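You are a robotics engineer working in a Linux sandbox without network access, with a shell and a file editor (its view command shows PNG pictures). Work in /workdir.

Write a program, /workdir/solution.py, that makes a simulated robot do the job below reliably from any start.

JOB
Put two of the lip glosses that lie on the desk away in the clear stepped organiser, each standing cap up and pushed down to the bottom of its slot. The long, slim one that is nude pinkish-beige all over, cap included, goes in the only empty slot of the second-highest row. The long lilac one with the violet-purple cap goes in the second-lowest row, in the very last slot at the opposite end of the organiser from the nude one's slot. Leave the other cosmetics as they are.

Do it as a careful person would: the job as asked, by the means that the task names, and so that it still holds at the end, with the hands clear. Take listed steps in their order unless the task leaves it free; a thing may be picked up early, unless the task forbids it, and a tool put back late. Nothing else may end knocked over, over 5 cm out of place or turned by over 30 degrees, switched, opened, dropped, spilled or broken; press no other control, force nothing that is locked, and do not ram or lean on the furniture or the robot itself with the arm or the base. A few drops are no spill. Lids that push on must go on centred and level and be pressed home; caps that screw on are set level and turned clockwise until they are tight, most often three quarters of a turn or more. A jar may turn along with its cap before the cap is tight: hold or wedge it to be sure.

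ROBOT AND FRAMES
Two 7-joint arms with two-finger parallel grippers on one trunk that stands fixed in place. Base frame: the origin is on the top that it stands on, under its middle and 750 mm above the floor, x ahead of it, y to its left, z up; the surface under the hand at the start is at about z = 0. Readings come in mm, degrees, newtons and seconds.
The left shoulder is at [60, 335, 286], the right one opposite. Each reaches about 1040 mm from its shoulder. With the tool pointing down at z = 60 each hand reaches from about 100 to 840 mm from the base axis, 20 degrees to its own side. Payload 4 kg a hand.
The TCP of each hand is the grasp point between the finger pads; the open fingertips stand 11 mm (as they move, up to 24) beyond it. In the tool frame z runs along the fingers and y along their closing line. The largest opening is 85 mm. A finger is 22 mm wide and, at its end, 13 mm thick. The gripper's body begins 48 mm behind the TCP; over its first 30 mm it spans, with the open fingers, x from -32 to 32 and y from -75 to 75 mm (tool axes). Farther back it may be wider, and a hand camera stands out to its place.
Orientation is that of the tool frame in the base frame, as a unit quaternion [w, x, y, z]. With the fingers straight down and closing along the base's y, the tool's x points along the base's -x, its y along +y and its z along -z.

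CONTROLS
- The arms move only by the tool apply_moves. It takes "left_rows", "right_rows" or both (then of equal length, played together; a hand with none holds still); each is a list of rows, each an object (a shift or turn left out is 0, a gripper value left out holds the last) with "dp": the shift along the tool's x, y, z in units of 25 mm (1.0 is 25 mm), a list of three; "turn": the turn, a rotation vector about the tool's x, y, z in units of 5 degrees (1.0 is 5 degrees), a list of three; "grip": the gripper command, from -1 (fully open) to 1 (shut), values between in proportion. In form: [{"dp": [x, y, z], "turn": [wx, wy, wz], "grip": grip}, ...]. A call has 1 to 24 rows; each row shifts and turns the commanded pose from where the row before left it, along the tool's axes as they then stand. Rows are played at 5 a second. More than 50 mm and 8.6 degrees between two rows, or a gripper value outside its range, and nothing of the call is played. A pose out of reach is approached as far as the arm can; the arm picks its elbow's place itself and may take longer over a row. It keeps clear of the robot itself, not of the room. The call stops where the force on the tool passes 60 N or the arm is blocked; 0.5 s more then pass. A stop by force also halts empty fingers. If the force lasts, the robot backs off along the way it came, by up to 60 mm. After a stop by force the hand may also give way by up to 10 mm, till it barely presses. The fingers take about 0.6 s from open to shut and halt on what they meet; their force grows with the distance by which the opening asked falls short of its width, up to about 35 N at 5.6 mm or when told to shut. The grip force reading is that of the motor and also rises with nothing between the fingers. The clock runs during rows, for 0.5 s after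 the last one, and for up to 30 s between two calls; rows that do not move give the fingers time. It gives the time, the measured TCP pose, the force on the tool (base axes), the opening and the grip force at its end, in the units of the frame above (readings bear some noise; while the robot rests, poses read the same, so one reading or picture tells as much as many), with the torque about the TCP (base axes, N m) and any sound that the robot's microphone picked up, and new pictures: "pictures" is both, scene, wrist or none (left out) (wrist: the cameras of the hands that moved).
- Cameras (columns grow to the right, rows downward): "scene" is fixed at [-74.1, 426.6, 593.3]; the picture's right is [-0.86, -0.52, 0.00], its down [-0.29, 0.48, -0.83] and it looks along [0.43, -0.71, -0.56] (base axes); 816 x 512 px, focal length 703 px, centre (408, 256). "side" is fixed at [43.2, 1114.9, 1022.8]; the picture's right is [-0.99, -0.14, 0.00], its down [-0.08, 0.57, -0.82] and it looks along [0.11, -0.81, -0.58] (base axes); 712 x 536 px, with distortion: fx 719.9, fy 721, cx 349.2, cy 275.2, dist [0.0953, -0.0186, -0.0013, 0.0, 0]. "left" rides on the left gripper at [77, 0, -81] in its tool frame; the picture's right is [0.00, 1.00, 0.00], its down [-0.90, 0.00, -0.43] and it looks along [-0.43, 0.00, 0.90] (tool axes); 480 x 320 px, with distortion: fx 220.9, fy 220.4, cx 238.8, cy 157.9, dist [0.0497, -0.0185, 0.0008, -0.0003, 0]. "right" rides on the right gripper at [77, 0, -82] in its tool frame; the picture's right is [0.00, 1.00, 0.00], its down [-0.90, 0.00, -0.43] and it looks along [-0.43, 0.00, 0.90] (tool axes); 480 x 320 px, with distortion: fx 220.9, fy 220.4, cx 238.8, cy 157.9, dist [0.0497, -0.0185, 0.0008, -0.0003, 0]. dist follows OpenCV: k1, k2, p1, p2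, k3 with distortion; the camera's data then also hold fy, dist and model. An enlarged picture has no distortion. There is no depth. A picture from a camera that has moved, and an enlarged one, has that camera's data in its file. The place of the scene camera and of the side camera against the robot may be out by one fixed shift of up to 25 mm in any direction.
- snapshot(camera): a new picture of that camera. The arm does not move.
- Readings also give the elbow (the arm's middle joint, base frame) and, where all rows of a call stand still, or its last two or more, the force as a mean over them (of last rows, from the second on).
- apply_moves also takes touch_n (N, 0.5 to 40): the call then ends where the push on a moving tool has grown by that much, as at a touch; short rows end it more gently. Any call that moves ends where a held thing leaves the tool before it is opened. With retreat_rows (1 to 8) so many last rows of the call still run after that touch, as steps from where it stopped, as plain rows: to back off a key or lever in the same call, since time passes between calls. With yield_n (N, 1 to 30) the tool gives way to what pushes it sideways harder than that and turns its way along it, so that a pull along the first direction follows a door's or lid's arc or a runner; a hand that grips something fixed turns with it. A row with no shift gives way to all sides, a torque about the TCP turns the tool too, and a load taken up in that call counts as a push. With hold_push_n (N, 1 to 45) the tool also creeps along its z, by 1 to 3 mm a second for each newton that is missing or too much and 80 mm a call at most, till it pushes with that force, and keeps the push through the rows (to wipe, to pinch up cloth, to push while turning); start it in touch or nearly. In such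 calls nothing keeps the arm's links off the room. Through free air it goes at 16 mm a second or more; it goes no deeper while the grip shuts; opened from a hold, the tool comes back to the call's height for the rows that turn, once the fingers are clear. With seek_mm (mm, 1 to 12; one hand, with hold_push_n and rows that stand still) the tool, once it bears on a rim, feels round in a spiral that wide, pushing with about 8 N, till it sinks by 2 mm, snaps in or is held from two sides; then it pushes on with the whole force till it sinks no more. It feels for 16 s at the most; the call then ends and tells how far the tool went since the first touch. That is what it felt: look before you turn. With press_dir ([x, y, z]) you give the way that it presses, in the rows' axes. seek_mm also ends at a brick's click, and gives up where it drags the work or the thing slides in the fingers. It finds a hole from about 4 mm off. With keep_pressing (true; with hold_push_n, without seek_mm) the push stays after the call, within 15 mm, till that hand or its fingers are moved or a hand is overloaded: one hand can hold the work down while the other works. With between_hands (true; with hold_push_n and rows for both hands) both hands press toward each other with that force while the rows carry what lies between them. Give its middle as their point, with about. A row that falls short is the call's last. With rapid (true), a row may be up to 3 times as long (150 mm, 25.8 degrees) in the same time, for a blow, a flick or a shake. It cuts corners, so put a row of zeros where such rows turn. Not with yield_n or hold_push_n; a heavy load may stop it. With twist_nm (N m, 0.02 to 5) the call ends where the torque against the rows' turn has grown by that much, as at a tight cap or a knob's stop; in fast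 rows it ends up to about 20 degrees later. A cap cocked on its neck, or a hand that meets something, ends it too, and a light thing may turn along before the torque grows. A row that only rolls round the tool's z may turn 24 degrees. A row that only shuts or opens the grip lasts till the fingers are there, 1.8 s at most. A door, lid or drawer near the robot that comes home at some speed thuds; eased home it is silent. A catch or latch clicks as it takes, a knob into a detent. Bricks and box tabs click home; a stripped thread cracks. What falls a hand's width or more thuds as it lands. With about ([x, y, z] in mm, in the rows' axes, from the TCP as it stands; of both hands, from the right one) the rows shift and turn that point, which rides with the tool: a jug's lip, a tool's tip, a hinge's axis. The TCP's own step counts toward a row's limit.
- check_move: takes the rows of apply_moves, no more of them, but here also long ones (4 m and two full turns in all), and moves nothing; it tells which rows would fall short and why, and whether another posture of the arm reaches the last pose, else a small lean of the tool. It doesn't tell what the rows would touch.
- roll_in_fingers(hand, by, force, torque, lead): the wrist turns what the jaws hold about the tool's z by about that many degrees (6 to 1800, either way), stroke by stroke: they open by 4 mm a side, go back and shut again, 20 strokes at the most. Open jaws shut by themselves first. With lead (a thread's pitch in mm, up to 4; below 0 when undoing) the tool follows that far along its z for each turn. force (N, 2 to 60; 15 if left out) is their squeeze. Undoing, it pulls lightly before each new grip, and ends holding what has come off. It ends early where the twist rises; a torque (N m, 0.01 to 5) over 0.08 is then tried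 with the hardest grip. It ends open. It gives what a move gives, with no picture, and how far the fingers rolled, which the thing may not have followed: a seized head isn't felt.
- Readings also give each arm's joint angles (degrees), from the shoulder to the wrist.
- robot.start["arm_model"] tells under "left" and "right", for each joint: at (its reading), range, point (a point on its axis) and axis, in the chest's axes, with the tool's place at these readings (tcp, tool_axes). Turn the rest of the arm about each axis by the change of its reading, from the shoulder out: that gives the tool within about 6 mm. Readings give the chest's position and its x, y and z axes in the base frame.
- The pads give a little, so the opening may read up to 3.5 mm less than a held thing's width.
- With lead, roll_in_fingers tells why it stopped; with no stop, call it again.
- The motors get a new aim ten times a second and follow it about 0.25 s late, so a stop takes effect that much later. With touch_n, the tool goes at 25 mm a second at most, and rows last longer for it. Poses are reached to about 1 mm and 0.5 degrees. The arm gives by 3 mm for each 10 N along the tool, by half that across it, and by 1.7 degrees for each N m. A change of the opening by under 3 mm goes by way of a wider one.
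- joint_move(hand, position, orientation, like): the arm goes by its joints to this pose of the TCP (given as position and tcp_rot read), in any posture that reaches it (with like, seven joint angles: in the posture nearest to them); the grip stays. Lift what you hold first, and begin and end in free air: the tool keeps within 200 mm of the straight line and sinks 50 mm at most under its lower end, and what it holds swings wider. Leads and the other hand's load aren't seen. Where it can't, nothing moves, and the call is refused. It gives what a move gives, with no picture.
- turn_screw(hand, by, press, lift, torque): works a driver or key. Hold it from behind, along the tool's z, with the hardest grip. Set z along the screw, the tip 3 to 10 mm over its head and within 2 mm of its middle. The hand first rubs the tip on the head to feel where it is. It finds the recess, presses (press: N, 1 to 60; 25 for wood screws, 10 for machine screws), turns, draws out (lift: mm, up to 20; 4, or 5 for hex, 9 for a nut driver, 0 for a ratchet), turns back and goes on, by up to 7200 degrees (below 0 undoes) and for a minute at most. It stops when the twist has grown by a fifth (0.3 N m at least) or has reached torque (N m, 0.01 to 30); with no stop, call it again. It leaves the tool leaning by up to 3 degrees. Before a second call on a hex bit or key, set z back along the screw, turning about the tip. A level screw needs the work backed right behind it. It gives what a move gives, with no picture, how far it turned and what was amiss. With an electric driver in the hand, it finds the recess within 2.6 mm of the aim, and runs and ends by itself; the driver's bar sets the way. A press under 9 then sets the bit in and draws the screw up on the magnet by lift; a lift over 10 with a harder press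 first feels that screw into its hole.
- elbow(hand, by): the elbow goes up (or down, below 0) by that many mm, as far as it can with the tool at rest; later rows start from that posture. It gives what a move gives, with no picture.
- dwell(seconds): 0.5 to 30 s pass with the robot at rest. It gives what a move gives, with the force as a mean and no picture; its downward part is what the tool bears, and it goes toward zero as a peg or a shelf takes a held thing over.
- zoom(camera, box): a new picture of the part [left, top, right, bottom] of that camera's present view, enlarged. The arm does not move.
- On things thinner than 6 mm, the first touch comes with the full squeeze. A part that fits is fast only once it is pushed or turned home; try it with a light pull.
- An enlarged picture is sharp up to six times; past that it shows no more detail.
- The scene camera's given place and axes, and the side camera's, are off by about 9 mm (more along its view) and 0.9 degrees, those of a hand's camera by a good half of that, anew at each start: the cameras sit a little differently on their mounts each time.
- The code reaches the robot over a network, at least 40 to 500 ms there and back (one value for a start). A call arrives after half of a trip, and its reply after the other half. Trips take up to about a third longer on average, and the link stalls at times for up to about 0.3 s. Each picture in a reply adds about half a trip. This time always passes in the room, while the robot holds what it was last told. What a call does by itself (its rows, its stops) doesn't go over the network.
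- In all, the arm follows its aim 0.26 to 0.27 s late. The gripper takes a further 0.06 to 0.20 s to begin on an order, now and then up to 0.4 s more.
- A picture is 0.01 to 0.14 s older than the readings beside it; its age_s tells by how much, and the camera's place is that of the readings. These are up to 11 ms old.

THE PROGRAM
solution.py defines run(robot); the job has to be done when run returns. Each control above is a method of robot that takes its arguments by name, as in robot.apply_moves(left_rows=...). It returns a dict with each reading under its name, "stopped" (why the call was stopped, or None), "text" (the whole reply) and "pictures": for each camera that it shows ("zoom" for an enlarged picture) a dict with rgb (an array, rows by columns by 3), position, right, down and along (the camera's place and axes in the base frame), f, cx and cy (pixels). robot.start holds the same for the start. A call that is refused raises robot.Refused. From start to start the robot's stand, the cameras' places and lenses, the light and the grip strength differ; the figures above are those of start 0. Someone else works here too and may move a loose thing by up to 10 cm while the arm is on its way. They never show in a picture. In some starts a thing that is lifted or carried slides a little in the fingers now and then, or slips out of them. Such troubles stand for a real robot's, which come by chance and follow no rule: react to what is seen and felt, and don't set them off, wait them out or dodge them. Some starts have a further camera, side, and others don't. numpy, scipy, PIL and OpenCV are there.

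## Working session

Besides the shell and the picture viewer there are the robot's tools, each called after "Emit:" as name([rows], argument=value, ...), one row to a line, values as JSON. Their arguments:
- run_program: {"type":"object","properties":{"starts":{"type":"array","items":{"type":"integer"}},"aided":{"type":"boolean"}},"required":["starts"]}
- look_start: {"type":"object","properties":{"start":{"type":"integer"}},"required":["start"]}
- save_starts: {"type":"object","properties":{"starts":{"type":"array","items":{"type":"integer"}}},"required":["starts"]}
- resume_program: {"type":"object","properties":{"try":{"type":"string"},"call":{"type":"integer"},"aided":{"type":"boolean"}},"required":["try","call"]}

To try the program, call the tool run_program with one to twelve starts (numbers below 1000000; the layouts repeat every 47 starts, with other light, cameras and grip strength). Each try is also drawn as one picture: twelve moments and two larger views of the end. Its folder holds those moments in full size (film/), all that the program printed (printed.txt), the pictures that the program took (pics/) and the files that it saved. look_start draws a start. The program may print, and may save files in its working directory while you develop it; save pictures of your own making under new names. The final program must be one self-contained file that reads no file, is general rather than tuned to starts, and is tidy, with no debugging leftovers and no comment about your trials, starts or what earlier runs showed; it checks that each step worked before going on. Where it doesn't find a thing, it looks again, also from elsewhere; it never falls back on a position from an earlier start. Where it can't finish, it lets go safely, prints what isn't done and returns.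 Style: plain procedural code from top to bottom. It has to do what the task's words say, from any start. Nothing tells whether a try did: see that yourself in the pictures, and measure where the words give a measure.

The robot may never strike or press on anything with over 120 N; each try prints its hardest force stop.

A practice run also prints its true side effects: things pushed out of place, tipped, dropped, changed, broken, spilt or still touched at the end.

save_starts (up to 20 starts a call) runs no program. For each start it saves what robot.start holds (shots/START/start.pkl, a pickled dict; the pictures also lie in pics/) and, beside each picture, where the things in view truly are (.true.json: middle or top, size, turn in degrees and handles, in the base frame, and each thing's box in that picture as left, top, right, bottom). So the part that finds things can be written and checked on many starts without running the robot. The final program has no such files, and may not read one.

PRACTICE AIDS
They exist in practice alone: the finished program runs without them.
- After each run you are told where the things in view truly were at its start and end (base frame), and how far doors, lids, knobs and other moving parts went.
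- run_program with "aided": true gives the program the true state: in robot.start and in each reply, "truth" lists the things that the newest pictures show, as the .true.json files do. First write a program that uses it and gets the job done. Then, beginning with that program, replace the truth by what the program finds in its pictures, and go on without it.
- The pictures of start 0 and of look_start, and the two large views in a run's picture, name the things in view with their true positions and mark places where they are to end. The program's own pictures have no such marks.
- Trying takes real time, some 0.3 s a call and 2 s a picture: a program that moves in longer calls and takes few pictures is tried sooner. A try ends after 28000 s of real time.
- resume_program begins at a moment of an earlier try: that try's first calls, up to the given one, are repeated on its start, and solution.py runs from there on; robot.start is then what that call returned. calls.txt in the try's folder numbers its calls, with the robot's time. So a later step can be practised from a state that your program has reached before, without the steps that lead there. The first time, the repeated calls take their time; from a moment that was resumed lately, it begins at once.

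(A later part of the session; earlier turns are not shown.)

Emit:
run_program(starts=[7,8,9,10,11,12], aided=true)

```text
start 7: the program ran to its end; ended at 586 s after 302 calls; force stops 0; side effects: none; picture: runs/010_start7/film.png
truly, at the start (base frame, mm): slim nude lip gloss middle [364.0, 126.0, 7.0], turned -83.0 degrees; third row sixth slot top [402.0, -29.0, 16.0], turned -89.0 degrees; lilac lip gloss middle [266.0, 95.0, 8.0], turned -6.0 degrees; second row first slot top [375.0, 100.0, 8.0], turned -89.0 degrees; lilac highlighter pen cap middle [570.0, 415.0, 123.0], turned -58.0 degrees; grey-capped pen cap middle [556.0, 426.0, 119.0], turned -59.0 degrees; black gel pen cap middle [615.0, 430.0, 138.0], turned -59.0 degrees; green-capped pen cap middle [552.0, 442.0, 123.0], turned -59.0 degrees; gold pen cap middle [618.0, 446.0, 148.0], turned -59.0 degrees; white and lime pen button middle [614.0, 463.0, 166.0], slid to -0.0 (shut 0.0, open 5.0); grey-blue click pen button middle [598.0, 477.0, 168.0], slid to -0.0 (shut 0.0, open 5.0); mint pen cap middle [566.0, 471.0, 130.0], turned -59.0 degrees; pink spotted pen middle [601.0, 418.0, 92.0], turned -59.0 degrees; short black pen cap middle [581.0, 475.0, 123.0], turned -58.0 degrees; white ballpoint pen middle [586.0, 415.0, 74.0], turned -58.0 degrees; brick-red lip gloss wand middle [428.0, -30.0, 95.0], turned -90.0 degrees
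truly, at the end (base frame, mm): slim nude lip gloss middle [400.0, -30.0, 58.0], turned 180.0 degrees; third row sixth slot top [402.0, -29.0, 16.0], turned -89.0 degrees; lilac lip gloss middle [374.0, 101.0, 44.0], turned 65.0 degrees; second row first slot top [375.0, 100.0, 8.0], turned -89.0 degrees; sweet tub lid middle [451.0, -429.0, 109.0], turned -128.0 degrees; green-capped pen cap middle [552.0, 442.0, 123.0], turned -59.0 degrees; grey-capped pen cap middle [556.0, 426.0, 119.0], turned -59.0 degrees; lilac highlighter pen cap middle [570.0, 415.0, 123.0], turned -58.0 degrees; mint pen cap middle [566.0, 471.0, 130.0], turned -59.0 degrees; red sweet tub middle [451.0, -429.0, 56.0], turned -128.0 degrees; grey-blue click pen button middle [598.0, 477.0, 168.0], slid to -0.0 (shut 0.0, open 5.0); cream jar lid middle [298.0, -423.0, 50.0], turned -115.0 degrees; white and lime pen button middle [614.0, 463.0, 166.0], slid to -0.0 (shut 0.0, open 5.0); short black pen cap middle [581.0, 475.0, 123.0], turned -58.0 degrees; powder compact lid middle [400.0, -366.0, 25.0], turned to 0.1 degrees (shut 0.0, open 100.0); gold pen cap middle [618.0, 446.0, 148.0], turned -59.0 degrees
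truly, parts that move: white and lime pen button slides from 0 (shut) to 5 (open) mm: -0 at the start, -0 to -0 on the way, -0 at the end; grey-blue click pen button slides from 0 (shut) to 5 (open) mm: -0 at the start, -0 to -0 on the way, -0 at the end; powder compact lid turns from 0 (shut) to 100 (open) degrees: 0.1 at the start, 0.1 to 0.1 on the way, 0.1 at the end
lilac gloss: the fingers shut to 0.1 mm
lilac gloss: the fingers shut to 11.6 mm
lilac gloss: the fingers shut to 0.0 mm
lilac gloss: it slipped out of the fingers

start 8: the program ran to its end; ended at 285 s after 155 calls; force stops 0; side effects: none; picture: runs/010_start8/film.png
truly, at the start (base frame, mm): slim nude lip gloss middle [364.0, 76.0, 7.0], turned -83.0 degrees; third row sixth slot top [402.0, -79.0, 16.0], turned -89.0 degrees; lilac lip gloss middle [266.0, 45.0, 8.0], turned -6.0 degrees; second row first slot top [375.0, 50.0, 8.0], turned -89.0 degrees; brick-red lip gloss wand middle [428.0, -80.0, 95.0], turned -90.0 degrees; pink rosette lip gloss wand middle [427.0, -24.0, 102.0], turned -90.0 degrees; dove-topped lip gloss wand middle [428.0, -54.0, 93.0], turned -90.0 degrees; dark teal lip gloss wand middle [427.0, 3.0, 103.0], turned -90.0 degrees; pink pearl lip gloss wand middle [402.0, -55.0, 77.0], turned -90.0 degrees; black-capped terracotta lip gloss wand middle [402.0, -31.0, 78.0], turned -90.0 degrees; lilac highlighter pen cap middle [570.0, 365.0, 123.0], turned -58.0 degrees; plum lip gloss wand middle [427.0, 28.0, 103.0], turned -90.0 degrees; grey-capped pen cap middle [556.0, 376.0, 119.0], turned -59.0 degrees; brick-red lip gloss middle [428.0, -80.0, 71.0], turned -90.0 degrees; black-capped rosewood lip gloss wand middle [401.0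, -5.0, 78.0], turned -90.0 degrees; green-capped pen cap middle [552.0, 392.0, 123.0], turned -59.0 degrees
truly, at the end (base frame, mm): slim nude lip gloss middle [402.0, -79.0, 58.0], turned -179.0 degrees; third row sixth slot top [402.0, -79.0, 16.0], turned -89.0 degrees; lilac lip gloss middle [367.0, 280.0, 8.0], turned -90.0 degrees; second row first slot top [375.0, 50.0, 8.0], turned -89.0 degrees; sweet tub lid middle [451.0, -479.0, 109.0], turned -128.0 degrees; green-capped pen cap middle [552.0, 392.0, 123.0], turned -59.0 degrees; grey-capped pen cap middle [556.0, 376.0, 119.0], turned -59.0 degrees; lilac highlighter pen cap middle [570.0, 365.0, 123.0], turned -58.0 degrees; mint pen cap middle [566.0, 421.0, 130.0], turned -59.0 degrees; lilac lip gloss wand middle [389.0, 280.0, 9.0], turned -90.0 degrees; grey-blue click pen button middle [598.0, 427.0, 168.0], slid to -0.0 (shut 0.0, open 5.0); short black pen cap middle [581.0, 425.0, 123.0], turned -58.0 degrees; black sunglasses middle [548.0, -331.0, 94.0], turned -98.0 degrees; white and lime pen button middle [614.0, 413.0, 166.0], slid to -0.0 (shut 0.0, open 5.0); black gel pen cap middle [615.0, 380.0, 138.0], turned -59.0 degrees; red sweet tub middle [451.0, -479.0, 56.0], turned -128.0 degrees
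truly, parts that move: white and lime pen button slides from 0 (shut) to 5 (open) mm: -0 at the start, -0 to -0 on the way, -0 at the end; grey-blue click pen button slides from 0 (shut) to 5 (open) mm: -0 at the start, -0 to -0 on the way, -0 at the end; powder compact lid turns from 0 (shut) to 100 (open) degrees: 0.1 at the start, 0.1 to 0.1 on the way, 0.1 at the end; grey-blue basket left handle turns from 0 (shut) to 104 (open) degrees: -0 at the start, -0 to -0 on the way, -0 at the end
nude gloss: the left hand fell short of its aim
nude gloss: the left hand fell short of its aim
nude gloss: the left hand fell short of its aim
nude gloss: the left hand fell short of its aim
nude gloss: the left hand fell short of its aim
nude gloss: the left hand fell short of its aim
nude gloss: the left hand fell short of its aim
nude gloss: the left hand fell short of its aim
nude gloss: the left hand fell short of its aim
nude gloss: the left hand fell short of its aim
Not done: the nude gloss is not in its slot.
lilac gloss: the left hand fell short of its aim
lilac gloss: the left hand fell short of its aim
lilac gloss: the left hand fell short of its aim
lilac gloss: the left hand fell short of its aim
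lilac gloss: the left hand fell short of its aim
lilac gloss: the left hand fell short of its aim
lilac gloss: the left hand fell short of its aim
lilac gloss: the left hand fell short of its aim
lilac gloss: the left hand fell short of its aim
lilac gloss: the left hand fell short of its aim
lilac gloss: the left hand fell short of its aim
Not done: the lilac gloss is not in its slot.
      ~~~~^^^^^^^^^^^^^^^
  File "solution.py", line 1061, in run
    park(bot, hand)
    ~~~~^^^^^^^^^^^
  File "solution.py", line 551, in park
    travel(bot, hand, position, pointing_down(0))
    ~~~~~~^^^^^^^^^^^^^^^^^^^^^^^^^^^^^^^^^^^^^^^
  File "solution.py", line 545, in travel
    move(bot, hand, np.append(position[:2], max(position[2], CLEAR_Z)), axes)
    ~~~~^^^^^^^^^^^^^^^^^^^^^^^^^^^^^^^^^^^^^^^^^^^^^^^^^^^^^^^^^^^^^^^^^^^^^
  File "solution.py", line 520, in move
    raise Setback(f"the {hand} hand fell short of its aim")
<run_path>.Setback: the left hand fell short of its aim

start 9: the program ran to its end; ended at 854 s after 385 calls; force stops 0; side effects: none; picture: runs/010_start9/film.png
truly, at the start (base frame, mm): slim nude lip gloss middle [364.0, 26.0, 7.0], turned -83.0 degrees; third row sixth slot top [402.0, -129.0, 16.0], turned -89.0 degrees; lilac lip gloss middle [266.0, -5.0, 8.0], turned -6.0 degrees; second row first slot top [375.0, 0.0, 8.0], turned -89.0 degrees; beige square lip gloss wand middle [427.0, 0.0, 103.0], turned -90.0 degrees; plum lip gloss wand middle [427.0, -22.0, 103.0], turned -90.0 degrees; square dusty pink lip gloss wand middle [401.0, -1.0, 79.0], turned -90.0 degrees; dark teal lip gloss wand middle [427.0, -47.0, 103.0], turned -90.0 degrees; square mauve-pink lip gloss wand middle [401.0, -27.0,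 78.0], turned -90.0 degrees; beige square lip gloss middle [427.0, 0.0, 74.0], turned -90.0 degrees; plum lip gloss middle [427.0, -22.0, 75.0], turned -90.0 degrees; pink rosette lip gloss wand middle [427.0, -74.0, 102.0], turned -90.0 degrees; grey-blue glasses sleeve middle [593.0, -345.0, 122.0], turned -90.0 degrees; black-capped rosewood lip gloss wand middle [401.0, -55.0, 78.0], turned -90.0 degrees; square dusty pink lip gloss middle [401.0, -1.0, 54.0], turned -90.0 degrees; black sunglasses middle [548.0, -381.0, 94.0], turned -98.0 degrees
truly, at the end (base frame, mm): slim nude lip gloss middle [400.0, -129.0, 58.0], turned -179.0 degrees; third row sixth slot top [402.0, -129.0, 16.0], turned -89.0 degrees; lilac lip gloss middle [386.0, 142.0, 15.0], turned 165.0 degrees; second row first slot top [375.0, 0.0, 8.0], turned -89.0 degrees; sweet tub lid middle [451.0, -530.0, 109.0], turned -128.0 degrees; green-capped pen cap middle [552.0, 342.0, 123.0], turned -59.0 degrees; mint pen cap middle [566.0, 371.0, 130.0], turned -59.0 degrees; grey-capped pen cap middle [557.0, 326.0, 119.0], turned -59.0 degrees; black sunglasses middle [548.0, -381.0, 94.0], turned -98.0 degrees; short black pen cap middle [581.0, 375.0, 123.0], turned -58.0 degrees; lilac highlighter pen cap middle [570.0, 315.0, 123.0], turned -58.0 degrees; grey-blue glasses sleeve middle [593.0, -345.0, 122.0], turned -90.0 degrees; small wire sunglasses middle [528.0, -331.0, 65.0], turned -90.0 degrees; gold pen cap middle [618.0, 346.0, 148.0], turned -59.0 degrees; powder compact lid middle [400.0, -466.0, 25.0], turned to 0.1 degrees (shut 0.0, open 100.0); black gel pen cap middle [615.0, 330.0, 138.0], turned -59.0 degrees
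truly, parts that move: powder compact lid turns from 0 (shut) to 100 (open) degrees: 0.1 at the start, 0.1 to 0.1 on the way, 0.1 at the end; pale pink basket right handle turns from 0 (shut) to 104 (open) degrees: -0 at the start, -0 to -0 on the way, -0 at the end
lilac gloss: the fingers shut to 0.0 mm
lilac gloss: the fingers shut to 0.1 mm
lilac gloss: the fingers shut to 0.3 mm
lilac gloss: the fingers shut to 0.1 mm
lilac gloss: the fingers shut to 0.0 mm
lilac gloss: it slipped out of the fingers
lilac gloss: it slipped out of the fingers
lilac gloss: it slipped out of the fingers
lilac gloss: it slipped out of the fingers
lilac gloss: stopped in row 6 (left hand): the arm was blocked (forearm on something outside); the commanded pose is now the measured one
Not done: the lilac gloss is not in its slot.

start 10: the program ran to its end; ended at 622 s after 335 calls; force stops 0; side effects: none; picture: runs/010_start10/film.png
truly, at the start (base frame, mm): slim nude lip gloss middle [364.0, 126.0, 7.0], turned -83.0 degrees; third row sixth slot top [402.0, -29.0, 16.0], turned -89.0 degrees; lilac lip gloss middle [266.0, 95.0, 8.0], turned -6.0 degrees; second row first slot top [375.0, 100.0, 8.0], turned -89.0 degrees; brick-red lip gloss wand middle [428.0, -30.0, 95.0], turned -90.0 degrees; pink rosette lip gloss wand middle [427.0, 26.0, 102.0], turned -90.0 degrees; dove-topped lip gloss wand middle [428.0, -4.0, 93.0], turned -90.0 degrees; dark teal lip gloss wand middle [427.0, 53.0, 103.0], turned -90.0 degrees; pink pearl lip gloss wand middle [402.0, -5.0, 77.0], turned -90.0 degrees; black-capped terracotta lip gloss wand middle [402.0, 19.0, 78.0], turned -90.0 degrees; plum lip gloss wand middle [427.0, 78.0, 103.0], turned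 -90.0 degrees; brick-red lip gloss middle [428.0, -30.0, 71.0], turned -90.0 degrees; black-capped rosewood lip gloss wand middle [401.0, 45.0, 78.0], turned -90.0 degrees; dove-topped lip gloss middle [428.0, -3.0, 65.0], turned -90.0 degrees; pink rosette lip gloss middle [429.0, 26.0, 75.0], turned -90.0 degrees; beige square lip gloss wand middle [427.0, 100.0, 103.0], turned -90.0 degrees
truly, at the end (base frame, mm): slim nude lip gloss middle [400.0, -29.0, 58.0], turned 178.0 degrees; third row sixth slot top [402.0, -29.0, 16.0], turned -89.0 degrees; lilac lip gloss middle [375.0, 100.0, 44.0], turned 160.0 degrees; second row first slot top [375.0, 100.0, 8.0], turned -89.0 degrees; sweet tub lid middle [451.0, -430.0, 109.0], turned -128.0 degrees; green-capped pen cap middle [552.0, 442.0, 123.0], turned -59.0 degrees; grey-capped pen cap middle [557.0, 426.0, 119.0], turned -59.0 degrees; lilac highlighter pen cap middle [570.0, 415.0, 123.0], turned -58.0 degrees; mint pen cap middle [566.0, 471.0, 130.0], turned -59.0 degrees; red sweet tub middle [451.0, -430.0, 56.0], turned -128.0 degrees; cream jar lid middle [298.0, -423.0, 50.0], turned -115.0 degrees; white and lime pen button middle [614.0, 463.0, 166.0], slid to -0.0 (shut 0.0, open 5.0); short black pen cap middle [582.0, 475.0, 123.0], turned -58.0 degrees; gold pen cap middle [618.0, 446.0, 148.0], turned -59.0 degrees; powder compact lid middle [400.0, -366.0, 25.0], turned to 0.1 degrees (shut 0.0, open 100.0); black gel pen cap middle [615.0, 430.0, 138.0], turned -59.0 degrees
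truly, parts that move: powder compact lid turns from 0 (shut) to 100 (open) degrees: 0.1 at the start, 0.1 to 0.1 on the way, 0.1 at the end; white and lime pen button slides from 0 (shut) to 5 (open) mm: -0 at the start, -0 to -0 on the way, -0 at the end
lilac gloss: the fingers shut to 0.0 mm
lilac gloss: the fingers shut to 0.1 mm
lilac gloss: the fingers shut to 0.0 mm
lilac gloss: it slipped out of the fingers
lilac gloss: it slipped out of the fingers

start 11: the program ran to its end; ended at 510 s after 260 calls; force stops 0; side effects: none; picture: runs/010_start11/film.png
truly, at the start (base frame, mm): slim nude lip gloss middle [364.0, 76.0, 7.0], turned -83.0 degrees; third row sixth slot top [402.0, -79.0, 16.0], turned -89.0 degrees; lilac lip gloss middle [266.0, 45.0, 8.0], turned -6.0 degrees; second row first slot top [375.0, 50.0, 8.0], turned -89.0 degrees; lilac highlighter pen cap middle [570.0, 365.0, 123.0], turned -58.0 degrees; grey-capped pen cap middle [556.0, 376.0, 119.0], turned -59.0 degrees; green-capped pen cap middle [552.0, 392.0, 123.0], turned -59.0 degrees; black gel pen cap middle [615.0, 380.0, 138.0], turned -59.0 degrees; grey-blue click pen button middle [598.0, 427.0, 168.0], slid to -0.0 (shut 0.0, open 5.0); brick-red lip gloss wand middle [428.0, -80.0, 95.0], turned -90.0 degrees; mint pen cap middle [566.0, 421.0, 130.0], turned -59.0 degrees; pink spotted pen middle [601.0, 368.0, 92.0], turned -59.0 degrees; short black pen cap middle [581.0, 425.0, 123.0], turned -58.0 degrees; white ballpoint pen middle [586.0, 365.0, 74.0], turned -58.0 degrees; dove-topped lip gloss wand middle [428.0, -54.0, 93.0], turned -90.0 degrees; lilac highlighter pen middle [572.0, 369.0, 66.0], turned -58.0 degrees
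truly, at the end (base frame, mm): slim nude lip gloss middle [402.0, -78.0, 58.0], turned -179.0 degrees; third row sixth slot top [402.0, -79.0, 16.0], turned -89.0 degrees; lilac lip gloss middle [442.0, 292.0, 8.0], turned -143.0 degrees; second row first slot top [375.0, 50.0, 8.0], turned -89.0 degrees; sweet tub lid middle [451.0, -479.0, 109.0], turned -128.0 degrees; green-capped pen cap middle [552.0, 392.0, 123.0], turned -59.0 degrees; mint pen cap middle [566.0, 421.0, 130.0], turned -59.0 degrees; grey-capped pen cap middle [556.0, 376.0, 119.0], turned -59.0 degrees; grey-blue click pen button middle [598.0, 427.0, 168.0], slid to -0.0 (shut 0.0, open 5.0); lilac highlighter pen cap middle [570.0, 365.0, 123.0], turned -58.0 degrees; short black pen cap middle [581.0, 425.0, 123.0], turned -58.0 degrees; black sunglasses middle [548.0, -331.0, 94.0], turned -98.0 degrees; red sweet tub middle [451.0, -479.0, 56.0], turned -128.0 degrees; cream jar lid middle [298.0, -473.0, 50.0], turned -115.0 degrees; black gel pen cap middle [615.0, 380.0, 138.0], turned -59.0 degrees; powder compact lid middle [400.0, -416.0, 25.0], turned to 0.1 degrees (shut 0.0, open 100.0)
truly, parts that move: grey-blue click pen button slides from 0 (shut) to 5 (open) mm: -0 at the start, -0 to -0 on the way, -0 at the end; powder compact lid turns from 0 (shut) to 100 (open) degrees: 0.1 at the start, 0.1 to 0.1 on the way, 0.1 at the end
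lilac gloss: the fingers shut to 0.0 mm
lilac gloss: it slipped out of the fingers
lilac gloss: stopped in row 10 (left hand): the arm was blocked (forearm on something outside); the commanded pose is now the measured one
lilac gloss: stopped in row 10 (left hand): the arm was blocked (forearm on something outside); the commanded pose is now the measured one
lilac gloss: stopped in row 10 (left hand): the arm was blocked (forearm on something outside); the commanded pose is now the measured one
lilac gloss: stopped in row 10 (left hand): the arm was blocked (forearm on something outside); the commanded pose is now the measured one
lilac gloss: stopped in row 10 (left hand): the arm was blocked (forearm on something outside); the commanded pose is now the measured one
lilac gloss: stopped in row 10 (left hand): the arm was blocked (forearm on something outside); the commanded pose is now the measured one
lilac gloss: stopped in row 10 (left hand): the arm was blocked (forearm on something outside); the commanded pose is now the measured one
lilac gloss: stopped in row 10 (left hand): the arm was blocked (forearm on something outside); the commanded pose is now the measured one
Not done: the lilac gloss is not in its slot.

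start 12: the program ran to its end; ended at 904 s after 435 calls; force stops 0; side effects: none; picture: runs/010_start12/film.png
truly, at the start (base frame, mm): slim nude lip gloss middle [364.0, 26.0, 7.0], turned -83.0 degrees; third row sixth slot top [402.0, -129.0, 16.0], turned -89.0 degrees; lilac lip gloss middle [266.0, -5.0, 8.0], turned -6.0 degrees; second row first slot top [375.0, 0.0, 8.0], turned -89.0 degrees; lilac highlighter pen cap middle [570.0, 315.0, 123.0], turned -58.0 degrees; grey-capped pen cap middle [557.0, 326.0, 119.0], turned -59.0 degrees; green-capped pen cap middle [552.0, 342.0, 123.0], turned -59.0 degrees; black gel pen cap middle [615.0, 330.0, 138.0], turned -59.0 degrees; brick-red lip gloss wand middle [428.0, -130.0, 95.0], turned -90.0 degrees; pink spotted pen middle [601.0, 318.0, 92.0], turned -59.0 degrees; gold pen cap middle [618.0, 346.0, 148.0], turned -59.0 degrees; white ballpoint pen middle [586.0, 314.0, 74.0], turned -58.0 degrees; pink rosette lip gloss wand middle [427.0, -74.0, 102.0], turned -90.0 degrees; white and lime pen button middle [614.0, 363.0, 166.0], slid to -0.0 (shut 0.0, open 5.0); mint pen cap middle [566.0, 371.0, 130.0], turned -59.0 degrees; beige square lip gloss wand middle [427.0, 0.0, 103.0], turned -90.0 degrees
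truly, at the end (base frame, mm): slim nude lip gloss middle [401.0, -129.0, 58.0], turned -180.0 degrees; third row sixth slot top [402.0, -129.0, 16.0], turned -89.0 degrees; lilac lip gloss middle [375.0, -1.0, 44.0], turned -68.0 degrees; second row first slot top [375.0, 0.0, 8.0], turned -89.0 degrees; sweet tub lid middle [451.0, -530.0, 109.0], turned -128.0 degrees; mint pen cap middle [566.0, 371.0, 130.0], turned -59.0 degrees; green-capped pen cap middle [552.0, 342.0, 123.0], turned -59.0 degrees; grey-capped pen cap middle [557.0, 326.0, 119.0], turned -59.0 degrees; black sunglasses middle [548.0, -381.0, 94.0], turned -98.0 degrees; short black pen cap middle [581.0, 375.0, 123.0], turned -58.0 degrees; lilac highlighter pen cap middle [570.0, 315.0, 123.0], turned -58.0 degrees; white and lime pen button middle [614.0, 363.0, 166.0], slid to -0.0 (shut 0.0, open 5.0); grey-blue glasses sleeve middle [593.0, -345.0, 122.0], turned -90.0 degrees; gold pen cap middle [618.0, 346.0, 148.0], turned -59.0 degrees; small wire sunglasses middle [528.0, -331.0, 65.0], turned -90.0 degrees; powder compact lid middle [400.0, -466.0, 25.0], turned to 0.1 degrees (shut 0.0, open 100.0)
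truly, parts that move: white and lime pen button slides from 0 (shut) to 5 (open) mm: -0 at the start, -0 to -0 on the way, -0 at the end; powder compact lid turns from 0 (shut) to 100 (open) degrees: 0.1 at the start, 0.1 to 0.1 on the way, 0.1 at the end
lilac gloss: it slipped out of the fingers
lilac gloss: stopped in row 2 (left hand): the held thing left the tool; the commanded pose is now the measured one
lilac gloss: it slipped out of the fingers
lilac gloss: the fingers shut to 0.0 mm
lilac gloss: the fingers shut to 0.0 mm
lilac gloss: the fingers shut to 0.0 mm
```

```bash
cd /workdir && ls runs | tail -20 && cat dev/p1_head.py dev/p4_arms.py
```

```text
006_start1
006_start10
006_start24
006_start26
006_start6
006_start8
007_start0
008_start0
009_start1
009_start2
009_start3
009_start4
009_start5
009_start6
010_start10
010_start11
010_start12
010_start7
010_start8
010_start9
"""Stand the nude and the lilac lip gloss in their slots of the stepped organiser.

The hand cameras find everything, and are calibrated on the organiser's white rim.
A gloss that lies hemmed in is pinched at a free end and laid on open desk. The left
hand takes it by the body and offers the cap; the right hand takes the cap from above,
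lowers the gloss into its slot until it feels the bottom, lets go and looks at it.
Lengths are in mm, in the base frame unless said otherwise.
"""
from itertools import product
from types import SimpleNamespace

import cv2
import numpy as np
from scipy.ndimage import (binary_fill_holes, distance_transform_edt, gaussian_filter, gaussian_filter1d,
                           maximum_filter1d)
from scipy.optimize import least_squares
from scipy.spatial.transform import Rotation

# The organiser: 6 x 4 slots. Rim and floor heights are listed from its low side.
COLUMNS, ROWS, PITCH = 6, 4, 25.85
RIM_Z = (19.3, 30.2, 42.3, 56.2, 70.2)
FLOOR_Z = (2.0, 8.0, 16.0, 31.0)
TALLEST = 150.0                      # top of what stands in the two high rows

# The glosses. Seam: from the foot. Tint: log(R/G), log(B/G) against the desk.
NUDE = dict(name="nude gloss", length=118.5, seam=75.0, radii=(6.55, 6.55, 6.55),
            tint=(0.23, -0.07), coloured_from=0.0, cap_grip=13.0)
LILAC = dict(name="lilac gloss", length=96.0, seam=62.5, radii=(7.3, 8.8, 9.3),
             tint=(0.05, 0.25), coloured_from=18.0, cap_grip=18.0)
BLEED = 1.5                          # a gloss's colour shows this far beyond its ends

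# The hand, in its tool frame.
TIP = 24.0                           # nearly shut fingertips stand this far beyond the TCP
CAMERA_AT = np.array([77.0, 0.0, -81.0])
CAMERA_AXES = np.array([[0.0, 1.0, 0.0], [-0.903, 0.0, -0.43], [-0.43, 0.0, 0.903]]).T
WRIST = 309.5                        # from the wrist to the TCP

# The arms; the right one mirrors the left.
SIDE, OTHER = dict(left=1, right=-1), dict(left="right", right="left")
SHOULDER = np.array([60.0, 335.0, 286.0])
EASY_YAW = 120.0                     # the middle of the yaws that the last joint allows
PARKING = np.array([390.0, 400.0, 300.0])
CLEAR_Z = 210.0                      # with the TCP this high a hand passes over everything
LIFT = 35.0                          # a gloss lifted this far passes over the lying ones
UP = np.array([0.0, 0.0, 1.0])
ATTEMPTS = 10                        # for each gloss


class Setback(Exception):
    """A step did not work."""


# ---------------------------------------------------------------- geometry

def unit(v):
    return v / np.linalg.norm(v, axis=-1, keepdims=True)


def level(degrees):
    """The level unit vector with this heading."""
    return np.array([np.cos(np.radians(degrees)), np.sin(np.radians(degrees)), 0.0])


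def heading(v):
    return np.degrees(np.arctan2(v[1], v[0]))


def wrapped(degrees):
    return (degrees + 180) % 360 - 180


def turn(axis, degrees):
    return Rotation.from_rotvec(np.radians(degrees) * np.asarray(axis, float)).as_matrix()


def turn_onto(a, b):
    """The least turn that takes the unit vector a onto b."""
    return Rotation.from_quat(np.append(np.cross(a, b), 1 + a @ b)).as_matrix()


def rotation_vector(matrix):
    return np.degrees(Rotation.from_matrix(matrix).as_rotvec())


def pointing_down(yaw):
    """Tool axes with the fingers straight down; at yaw 0 the camera is on the robot's side."""
    return turn(UP, yaw) @ np.diag([-1.0, 1.0, -1.0])


def floor_grid(x_range, y_range, step, z):
    x, y = np.meshgrid(np.arange(*x_range, step), np.arange(*y_range, step), indexing="ij")
    return np.dstack([x, y, np.full_like(x, z, dtype=float)])


# ---------------------------------------------------------------- pictures

def read_picture(picture, grey=(0.0, 0.0)):
    """An enlarged picture as a "shot": log brightness, tint against grey, and the camera."""
    log = np.log(picture["rgb"].astype(np.float32) + 6.0)
    tint = cv2.GaussianBlur(log[..., [0, 2]] - log[..., 1:2], (0, 0), 0.6)
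    axes = np.stack([picture["right"], picture["down"], picture["along"]], axis=1)
    return dict(light=log.mean(axis=2), tint=tint - np.float32(grey), f=picture["f"],
                centre=np.array([picture["cx"], picture["cy"]]),
                position=np.array(picture["position"], float),
                axes=Rotation.from_matrix(axes).as_matrix())


def commonest_tint(shots):
    tints = np.concatenate([shot["tint"][::3, ::3].reshape(-1, 2) for shot in shots])
    tint = np.median(tints, axis=0)
    for reach in (0.15, 0.08):
        near = np.linalg.norm(tints - tint, axis=1) < reach
        tint = np.median(tints[near], axis=0) if near.any() else tint
    return tint


def corrected(shot, mount):
    """The shot with the camera's mounting error (shift in mm, turn in 0.01 rad) put right."""
    return dict(shot, position=shot["position"] + shot["axes"] @ mount[:3],
                axes=shot["axes"] @ Rotation.from_rotvec(mount[3:] / 100).as_matrix())


def project(shot, points):
    local = (points - shot["position"]) @ shot["axes"]
    return local[..., :2] / np.maximum(local[..., 2:], 1.0) * shot["f"] + shot["centre"]


def sample(image, pixels):
    """Values of the image at a 2-D array of pixels; NaN outside it."""
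    pixels = pixels.astype(np.float32)
    return cv2.remap(image, pixels[..., 0], pixels[..., 1], cv2.INTER_LINEAR,
                     borderMode=cv2.BORDER_CONSTANT, borderValue=(np.nan,) * 4)




# ---------------------------------------------------------------- the arms
# "bot" keeps the robot, its latest readings, the cameras' calibration, the organiser's pose,
# the open spot of desk, the grips that were blocked, and the gloss's pose in the hand that has it.
# A hand's pose is the TCP's position and the matrix whose columns are the tool's axes.

def pose_of(bot, hand):
    w, x, y, z = bot.now[hand + "_tcp_rot"]
    return np.array(bot.now[hand + "_position"], float), Rotation.from_quat([x, y, z, w]).as_matrix()


def lean_and_yaw(hand, axes):
    """Tool axes as a lean from straight down (a rotation vector) and a yaw that suits the wrist."""
    lean = rotation_vector(turn_onto(-UP, axes[:, 2]))
    yaw = heading(-(turn(lean, -1) @ axes)[:, 0])
    return np.append(lean, wrapped(yaw - EASY_YAW * SIDE[hand]) + EASY_YAW * SIDE[hand])


def in_reach(hand, position, axes):
    span = np.linalg.norm(position - WRIST * axes[:, 2] - SHOULDER * (1, SIDE[hand], 1))
    return 262 < span < 690 and abs(lean_and_yaw(hand, axes)[3] - EASY_YAW * SIDE[hand]) < 140


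def way_between(hand, start, end, step, about):
    """Poses from start to end; the point "about" of the tool frame goes straight."""
    angles = [lean_and_yaw(hand, axes) for _, axes in (start, end)]
    points = [position + axes @ about for position, axes in (start, end)]
    change = angles[1] - angles[0]
    degrees = np.linalg.norm(change[:3]) + abs(change[3])
    length = np.linalg.norm(points[1] - points[0]) + np.radians(degrees) * np.linalg.norm(about)
    poses = []
    for share in np.linspace(0, 1, 2 + int(max(length / step, degrees / 7))):
        angle = angles[0] + share * change
        axes = turn(angle[:3], 1) @ pointing_down(angle[3])
        poses.append((points[0] + share * (points[1] - points[0]) - axes @ about, axes))
    return poses


def play(bot, hand, rows, touch=None):
    """Play rows; True if a touch ended them. Any other stop is a setback."""
    for first in range(0, len(rows), 24):
        options = {"touch_n": touch} if touch else {}
        bot.now = bot.robot.apply_moves(**{hand + "_rows": rows[first:first + 24]}, **options)
        for holder in list(bot.held):
            if bot.now[holder + "_gripper_width"] < 6:
                del bot.held[holder]
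                raise Setback("it slipped out of the fingers")
        if touch and "as much as was asked" in (bot.now["stopped"] or ""):
            return True
        if bot.now["stopped"]:
            raise Setback(bot.now["stopped"])
    return False


def move(bot, hand, position, axes, step=40.0, touch=None, about=(0.0, 0.0, 0.0)):
    """Move straight, by step mm a row, and come to rest; True if a touch ended the move."""
    poses = way_between(hand, pose_of(bot, hand), (position, axes), step, np.array(about))
    rows = [dict(dp=(a.T @ (q - p) / 25).tolist(), turn=(rotation_vector(a.T @ b) / 5).tolist())
            for (p, a), (q, b) in zip(poses, poses[1:])]
    if play(bot, hand, rows + [dict(dp=[0, 0, 0])], touch):
        return True
    if np.linalg.norm(pose_of(bot, hand)[0] - position) > 15:
        raise Setback(f"the {hand} hand fell short of its aim")
    return False


def settle(bot, hand, position, axes):
    """Take out what a move has left of its way."""
    for _ in range(2):
        reached, reached_axes = pose_of(bot, hand)
        if np.linalg.norm(reached - position) > 1.3 or np.linalg.norm(rotation_vector(reached_axes.T @ axes)) > 0.5:
            move(bot, hand, position, axes)


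def withdraw(bot, hand):
    """Draw an empty hand back along its fingers, then up above everything."""
    position, axes = pose_of(bot, hand)
    if position[2] < CLEAR_Z - 10:
        position = position - 50 * axes[:, 2]
        move(bot, hand, position, axes, 12.0)
    if position[2] < CLEAR_Z - 10:
        move(bot, hand, np.append(position[:2], CLEAR_Z), axes)


def travel(bot, hand, position, axes):
    """Take an empty hand over everything to a pose, or to the place above it if it is low."""
    withdraw(bot, hand)
    move(bot, hand, np.append(position[:2], max(position[2], CLEAR_Z)), axes)


def park(bot, hand):
    position = PARKING * (1, SIDE[hand], 1)
    if np.linalg.norm(pose_of(bot, hand)[0] - position) > 20:
        travel(bot, hand, position, pointing_down(0))


def open_to(bot, hand, width):
    bot.held.pop(hand, None)
    if abs(bot.now[hand + "_gripper_width"] - width) > 1:
        play(bot, hand, [dict(grip=1 - width / 42.5)])


def shut_on(bot, hand, radius, held):
    """Shut the fingers, check that they hold a thing of this radius, and note its pose in them."""
    play(bot, hand, [dict(grip=1.0), dict(grip=1.0)])
    width = bot.now[hand + "_gripper_width"]
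    if not -3.5 < width - 2 * radius < 3.0:
        open_to(bot, hand, min(max(width, 2 * radius) + 6, 85))
        raise Setback(f"the fingers shut to {width:.1f} mm")
    bot.held[hand] = held


def to_tool(pose, foot, axis):
    return (foot - pose[0]) @ pose[1], axis @ pose[1]


def from_tool(pose, foot, axis):
    return pose[0] + pose[1] @ foot, pose[1] @ axis


# ---------------------------------------------------------------- looking

def camera_pose(at, target, yaw):
    """The hand's pose that puts its camera at a place, looking at the target."""
    along = unit(target - at)
    down = unit(level(yaw) - (level(yaw) @ along) * along)
    axes = np.stack([np.cross(down, along), down, along], axis=1) @ CAMERA_AXES.T
    return at - axes @ CAMERA_AT, axes


def enlarge(bot, hand, points=None, margin=15.0):
    """A picture from the hand's camera: its whole view, or the part round the points."""
    middle, half = np.array([240.0, 160.0]), np.array([240.0, 160.0])
    if points is not None:
        position, axes = pose_of(bot, hand)
        camera = dict(position=position + axes @ CAMERA_AT, axes=axes @ CAMERA_AXES, f=224.0, centre=middle)
        around = margin * np.concatenate([np.eye(3), -np.eye(3)])
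        pixels = project(corrected(camera, bot.mount[hand]), (points[:, None] + around).reshape(-1, 3))
        low, high = pixels.min(axis=0), pixels.max(axis=0)
        half = half * np.clip(((high - low) / 2 / half).max(), 0.25, 1.0)
        middle = np.clip((low + high) / 2, half, 2 * middle - half)
    box = np.round(np.concatenate([middle - half, middle + half])).astype(int).tolist()
    return bot.robot.zoom(camera=hand, box=box)["pictures"]["zoom"]


def shoot(bot, hand, points=None, margin=15.0):
    return corrected(read_picture(enlarge(bot, hand, points, margin), bot.grey[hand]), bot.mount[hand])


def rack_corners(rack):
    return rim_point(rack, [0, 0, COLUMNS, COLUMNS], [0, ROWS, 0, ROWS])


def surveys(bot):
    """Wide views of the desk from the left hand, one place after another."""
    park(bot, "right")
    open_to(bot, "left", 85)
    beside = 60.0 if bot.rack is None else bot.rack[1] + 130
    for x, y in ((310, beside), (310, beside - 200), (330, beside + 170), (250, beside - 60)):
        travel(bot, "left", *camera_pose(np.array([x, y, 400.0]), np.array([x + 80.0, y, 0.0]), 0))
        yield shoot(bot, "left")


def search_rack(bot):
    for shot in surveys(bot):
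        rack, share, _ = find_rack(shot, shot["position"] + (70, 0, 0), (150, 220), np.arange(-180, 180, 3), True)
        if share > 0.35:
            yield rack


def calibrate(bot, hand, rack):
    """Fit the camera's mounting error and the organiser's pose to four views of the rim."""
    park(bot, OTHER[hand])
    middle, side = np.append(rack[:2], 40.0), SIDE[hand]
    pictures = []
    for offset, aside, yaw in (((-110, 0, 260), 0, 0), ((-60, -90, 270), 0, 80),
                               ((-50, 110, 270), 0, -15), ((-50, 120, 290), 1, 0)):
        at = middle + turn(UP, rack[2]) @ (np.array(offset) * (1, side, 1))
        travel(bot, hand, *camera_pose(at, at - UP if aside else middle, yaw * side))
        pictures.append(enlarge(bot, hand, rack_corners(rack), 30.0))
    grey = commonest_tint([read_picture(picture) for picture in pictures])
    shots = [read_picture(picture, grey) for picture in pictures]
    traces = [find_rack(shot, rack, (45, 45), rack[2] + np.arange(-6, 7, 2), True)[2] for shot in shots]
    mount, rack, share = fit_rim(shots, rack, traces, True)
    if share < 0.7:
        return None
    bot.mount[hand], bot.grey[hand], bot.rack = mount, grey, rack
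    return [corrected(shot, mount) for shot in shots]


def find_slots(bot):
    """Calibrate both cameras; return the nude's and the lilac's slot as (column, row)."""
    for rack in search_rack(bot):
        shots = calibrate(bot, "left", rack)
        if shots and calibrate(bot, "right", bot.rack):
            colours = [slot_colour(shots, bot.rack, column, 2) for column in range(COLUMNS)]
            column = int(np.argmin(colours))
            if colours[column] < 0.6 * sorted(colours)[1]:
                return (column, 2), (0 if column >= COLUMNS / 2 else COLUMNS - 1, 1)
    raise Setback("the organiser and its empty slot were not found")


def follow_rack(bot, shot):
    """Bring the organiser's pose up to date from a shot; False if the shot doesn't show it."""
    _, rack, share = fit_rim([shot], bot.rack, [trace_rim(shot, bot.rack, 4.0)], False)
    if share < 0.8:
        other, other_share, _ = find_rack(shot, bot.rack, (110, 110), bot.rack[2] + np.arange(-42, 43, 3), False)
        rack, share = (other, other_share) if other_share > share else (rack, share)
    if share > 0.5:
        bot.rack = rack
    return share > 0.5


def view_rack(bot, hand):
    """Look where the organiser is now, also from farther off if it has been moved."""
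    park(bot, OTHER[hand])
    for height, margin in ((260, 20.0), (330, 120.0)):
        middle = np.append(bot.rack[:2], 40.0)
        travel(bot, hand, *camera_pose(middle - 80 * level(bot.rack[2]) + height * UP, middle, 0))
        if follow_rack(bot, shoot(bot, hand, rack_corners(bot.rack), margin)):
            return
    raise Setback("the organiser is not to be seen")


def view_lying(bot, gloss, middle, direction):
    """Two close views of a place, from either side: the shots and the gloss's pose, or None."""
    yaw, shots = (heading(direction) + 110) % 180 - 20, []
    for aside in (50, -50):
        at = np.append(middle[:2], 325.0) + aside * level(yaw + 30) - 10 * level(yaw)
        travel(bot, "left", *camera_pose(at, middle, yaw))
        shots.append(shoot(bot, "left", middle + np.array([[-45.0], [45.0]]) * direction, 55.0))
    for candidate in lying_candidates(shots[1], gloss, middle[0] + np.array([-90, 90]), middle[1] + np.array([-90, 90])):
        pose = fit_lying(shots, gloss, *candidate)
        if pose:
            return shots, *pose
    return None


def locate(bot, gloss):
    """Search the desk: the wide shot, the close shot, and the gloss's foot and axis."""
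    for wide in surveys(bot):
        x, y = wide["position"][:2]
        for candidate in lying_candidates(wide, gloss, (x - 200, x + 280), (y - 380, y + 380)):
            found = view_lying(bot, gloss, *candidate)
            if found:
                return wide, *found
    raise Setback("it was not found")


def view_standing(bot, gloss, slot):
    """Two views of the organiser from its low side: the gloss's pose if it is in a slot, else None."""
    view_rack(bot, "right")
    open_to(bot, "right", 85)
    middle, shots = np.append(bot.rack[:2], 60.0), []
    corners = rim_point(bot.rack, [0, 0, COLUMNS, COLUMNS], [0, 3, 0, 3])
    for angle in bot.rack[2] + np.array([25.0, -25.0]):
        travel(bot, "right", *camera_pose(middle - 190 * level(angle) + 205 * UP, middle, angle))
        shots.append(shoot(bot, "right", np.concatenate([corners, corners + 80 * UP])))
    return fit_standing(shots, gloss, bot.rack, list({slot, *product(range(COLUMNS), (0, 1))}))


def measure_held(bot, gloss, hand, hidden):
    """Bring the pose of the gloss in a hand up to date, from both hand cameras."""
    pose = pose_of(bot, hand)
    foot, axis = from_tool(pose, *bot.held[hand])
    shots = [shoot(bot, camera, ends_of(gloss, foot, axis), 20.0) for camera in (hand, OTHER[hand])]

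    def between_pads(foot, axis):
        return (ends_of(gloss, foot, axis) - pose[0]) @ pose[1][:, 1]

    foot, axis, share, marks = fit_gloss(shots, gloss, foot, axis, between_pads, 13.0, hidden)
    if share < 0.45 or marks < 0.8:
        raise Setback("it is not to be seen in the fingers")
    bot.held[hand] = to_tool(pose, foot, axis)
```

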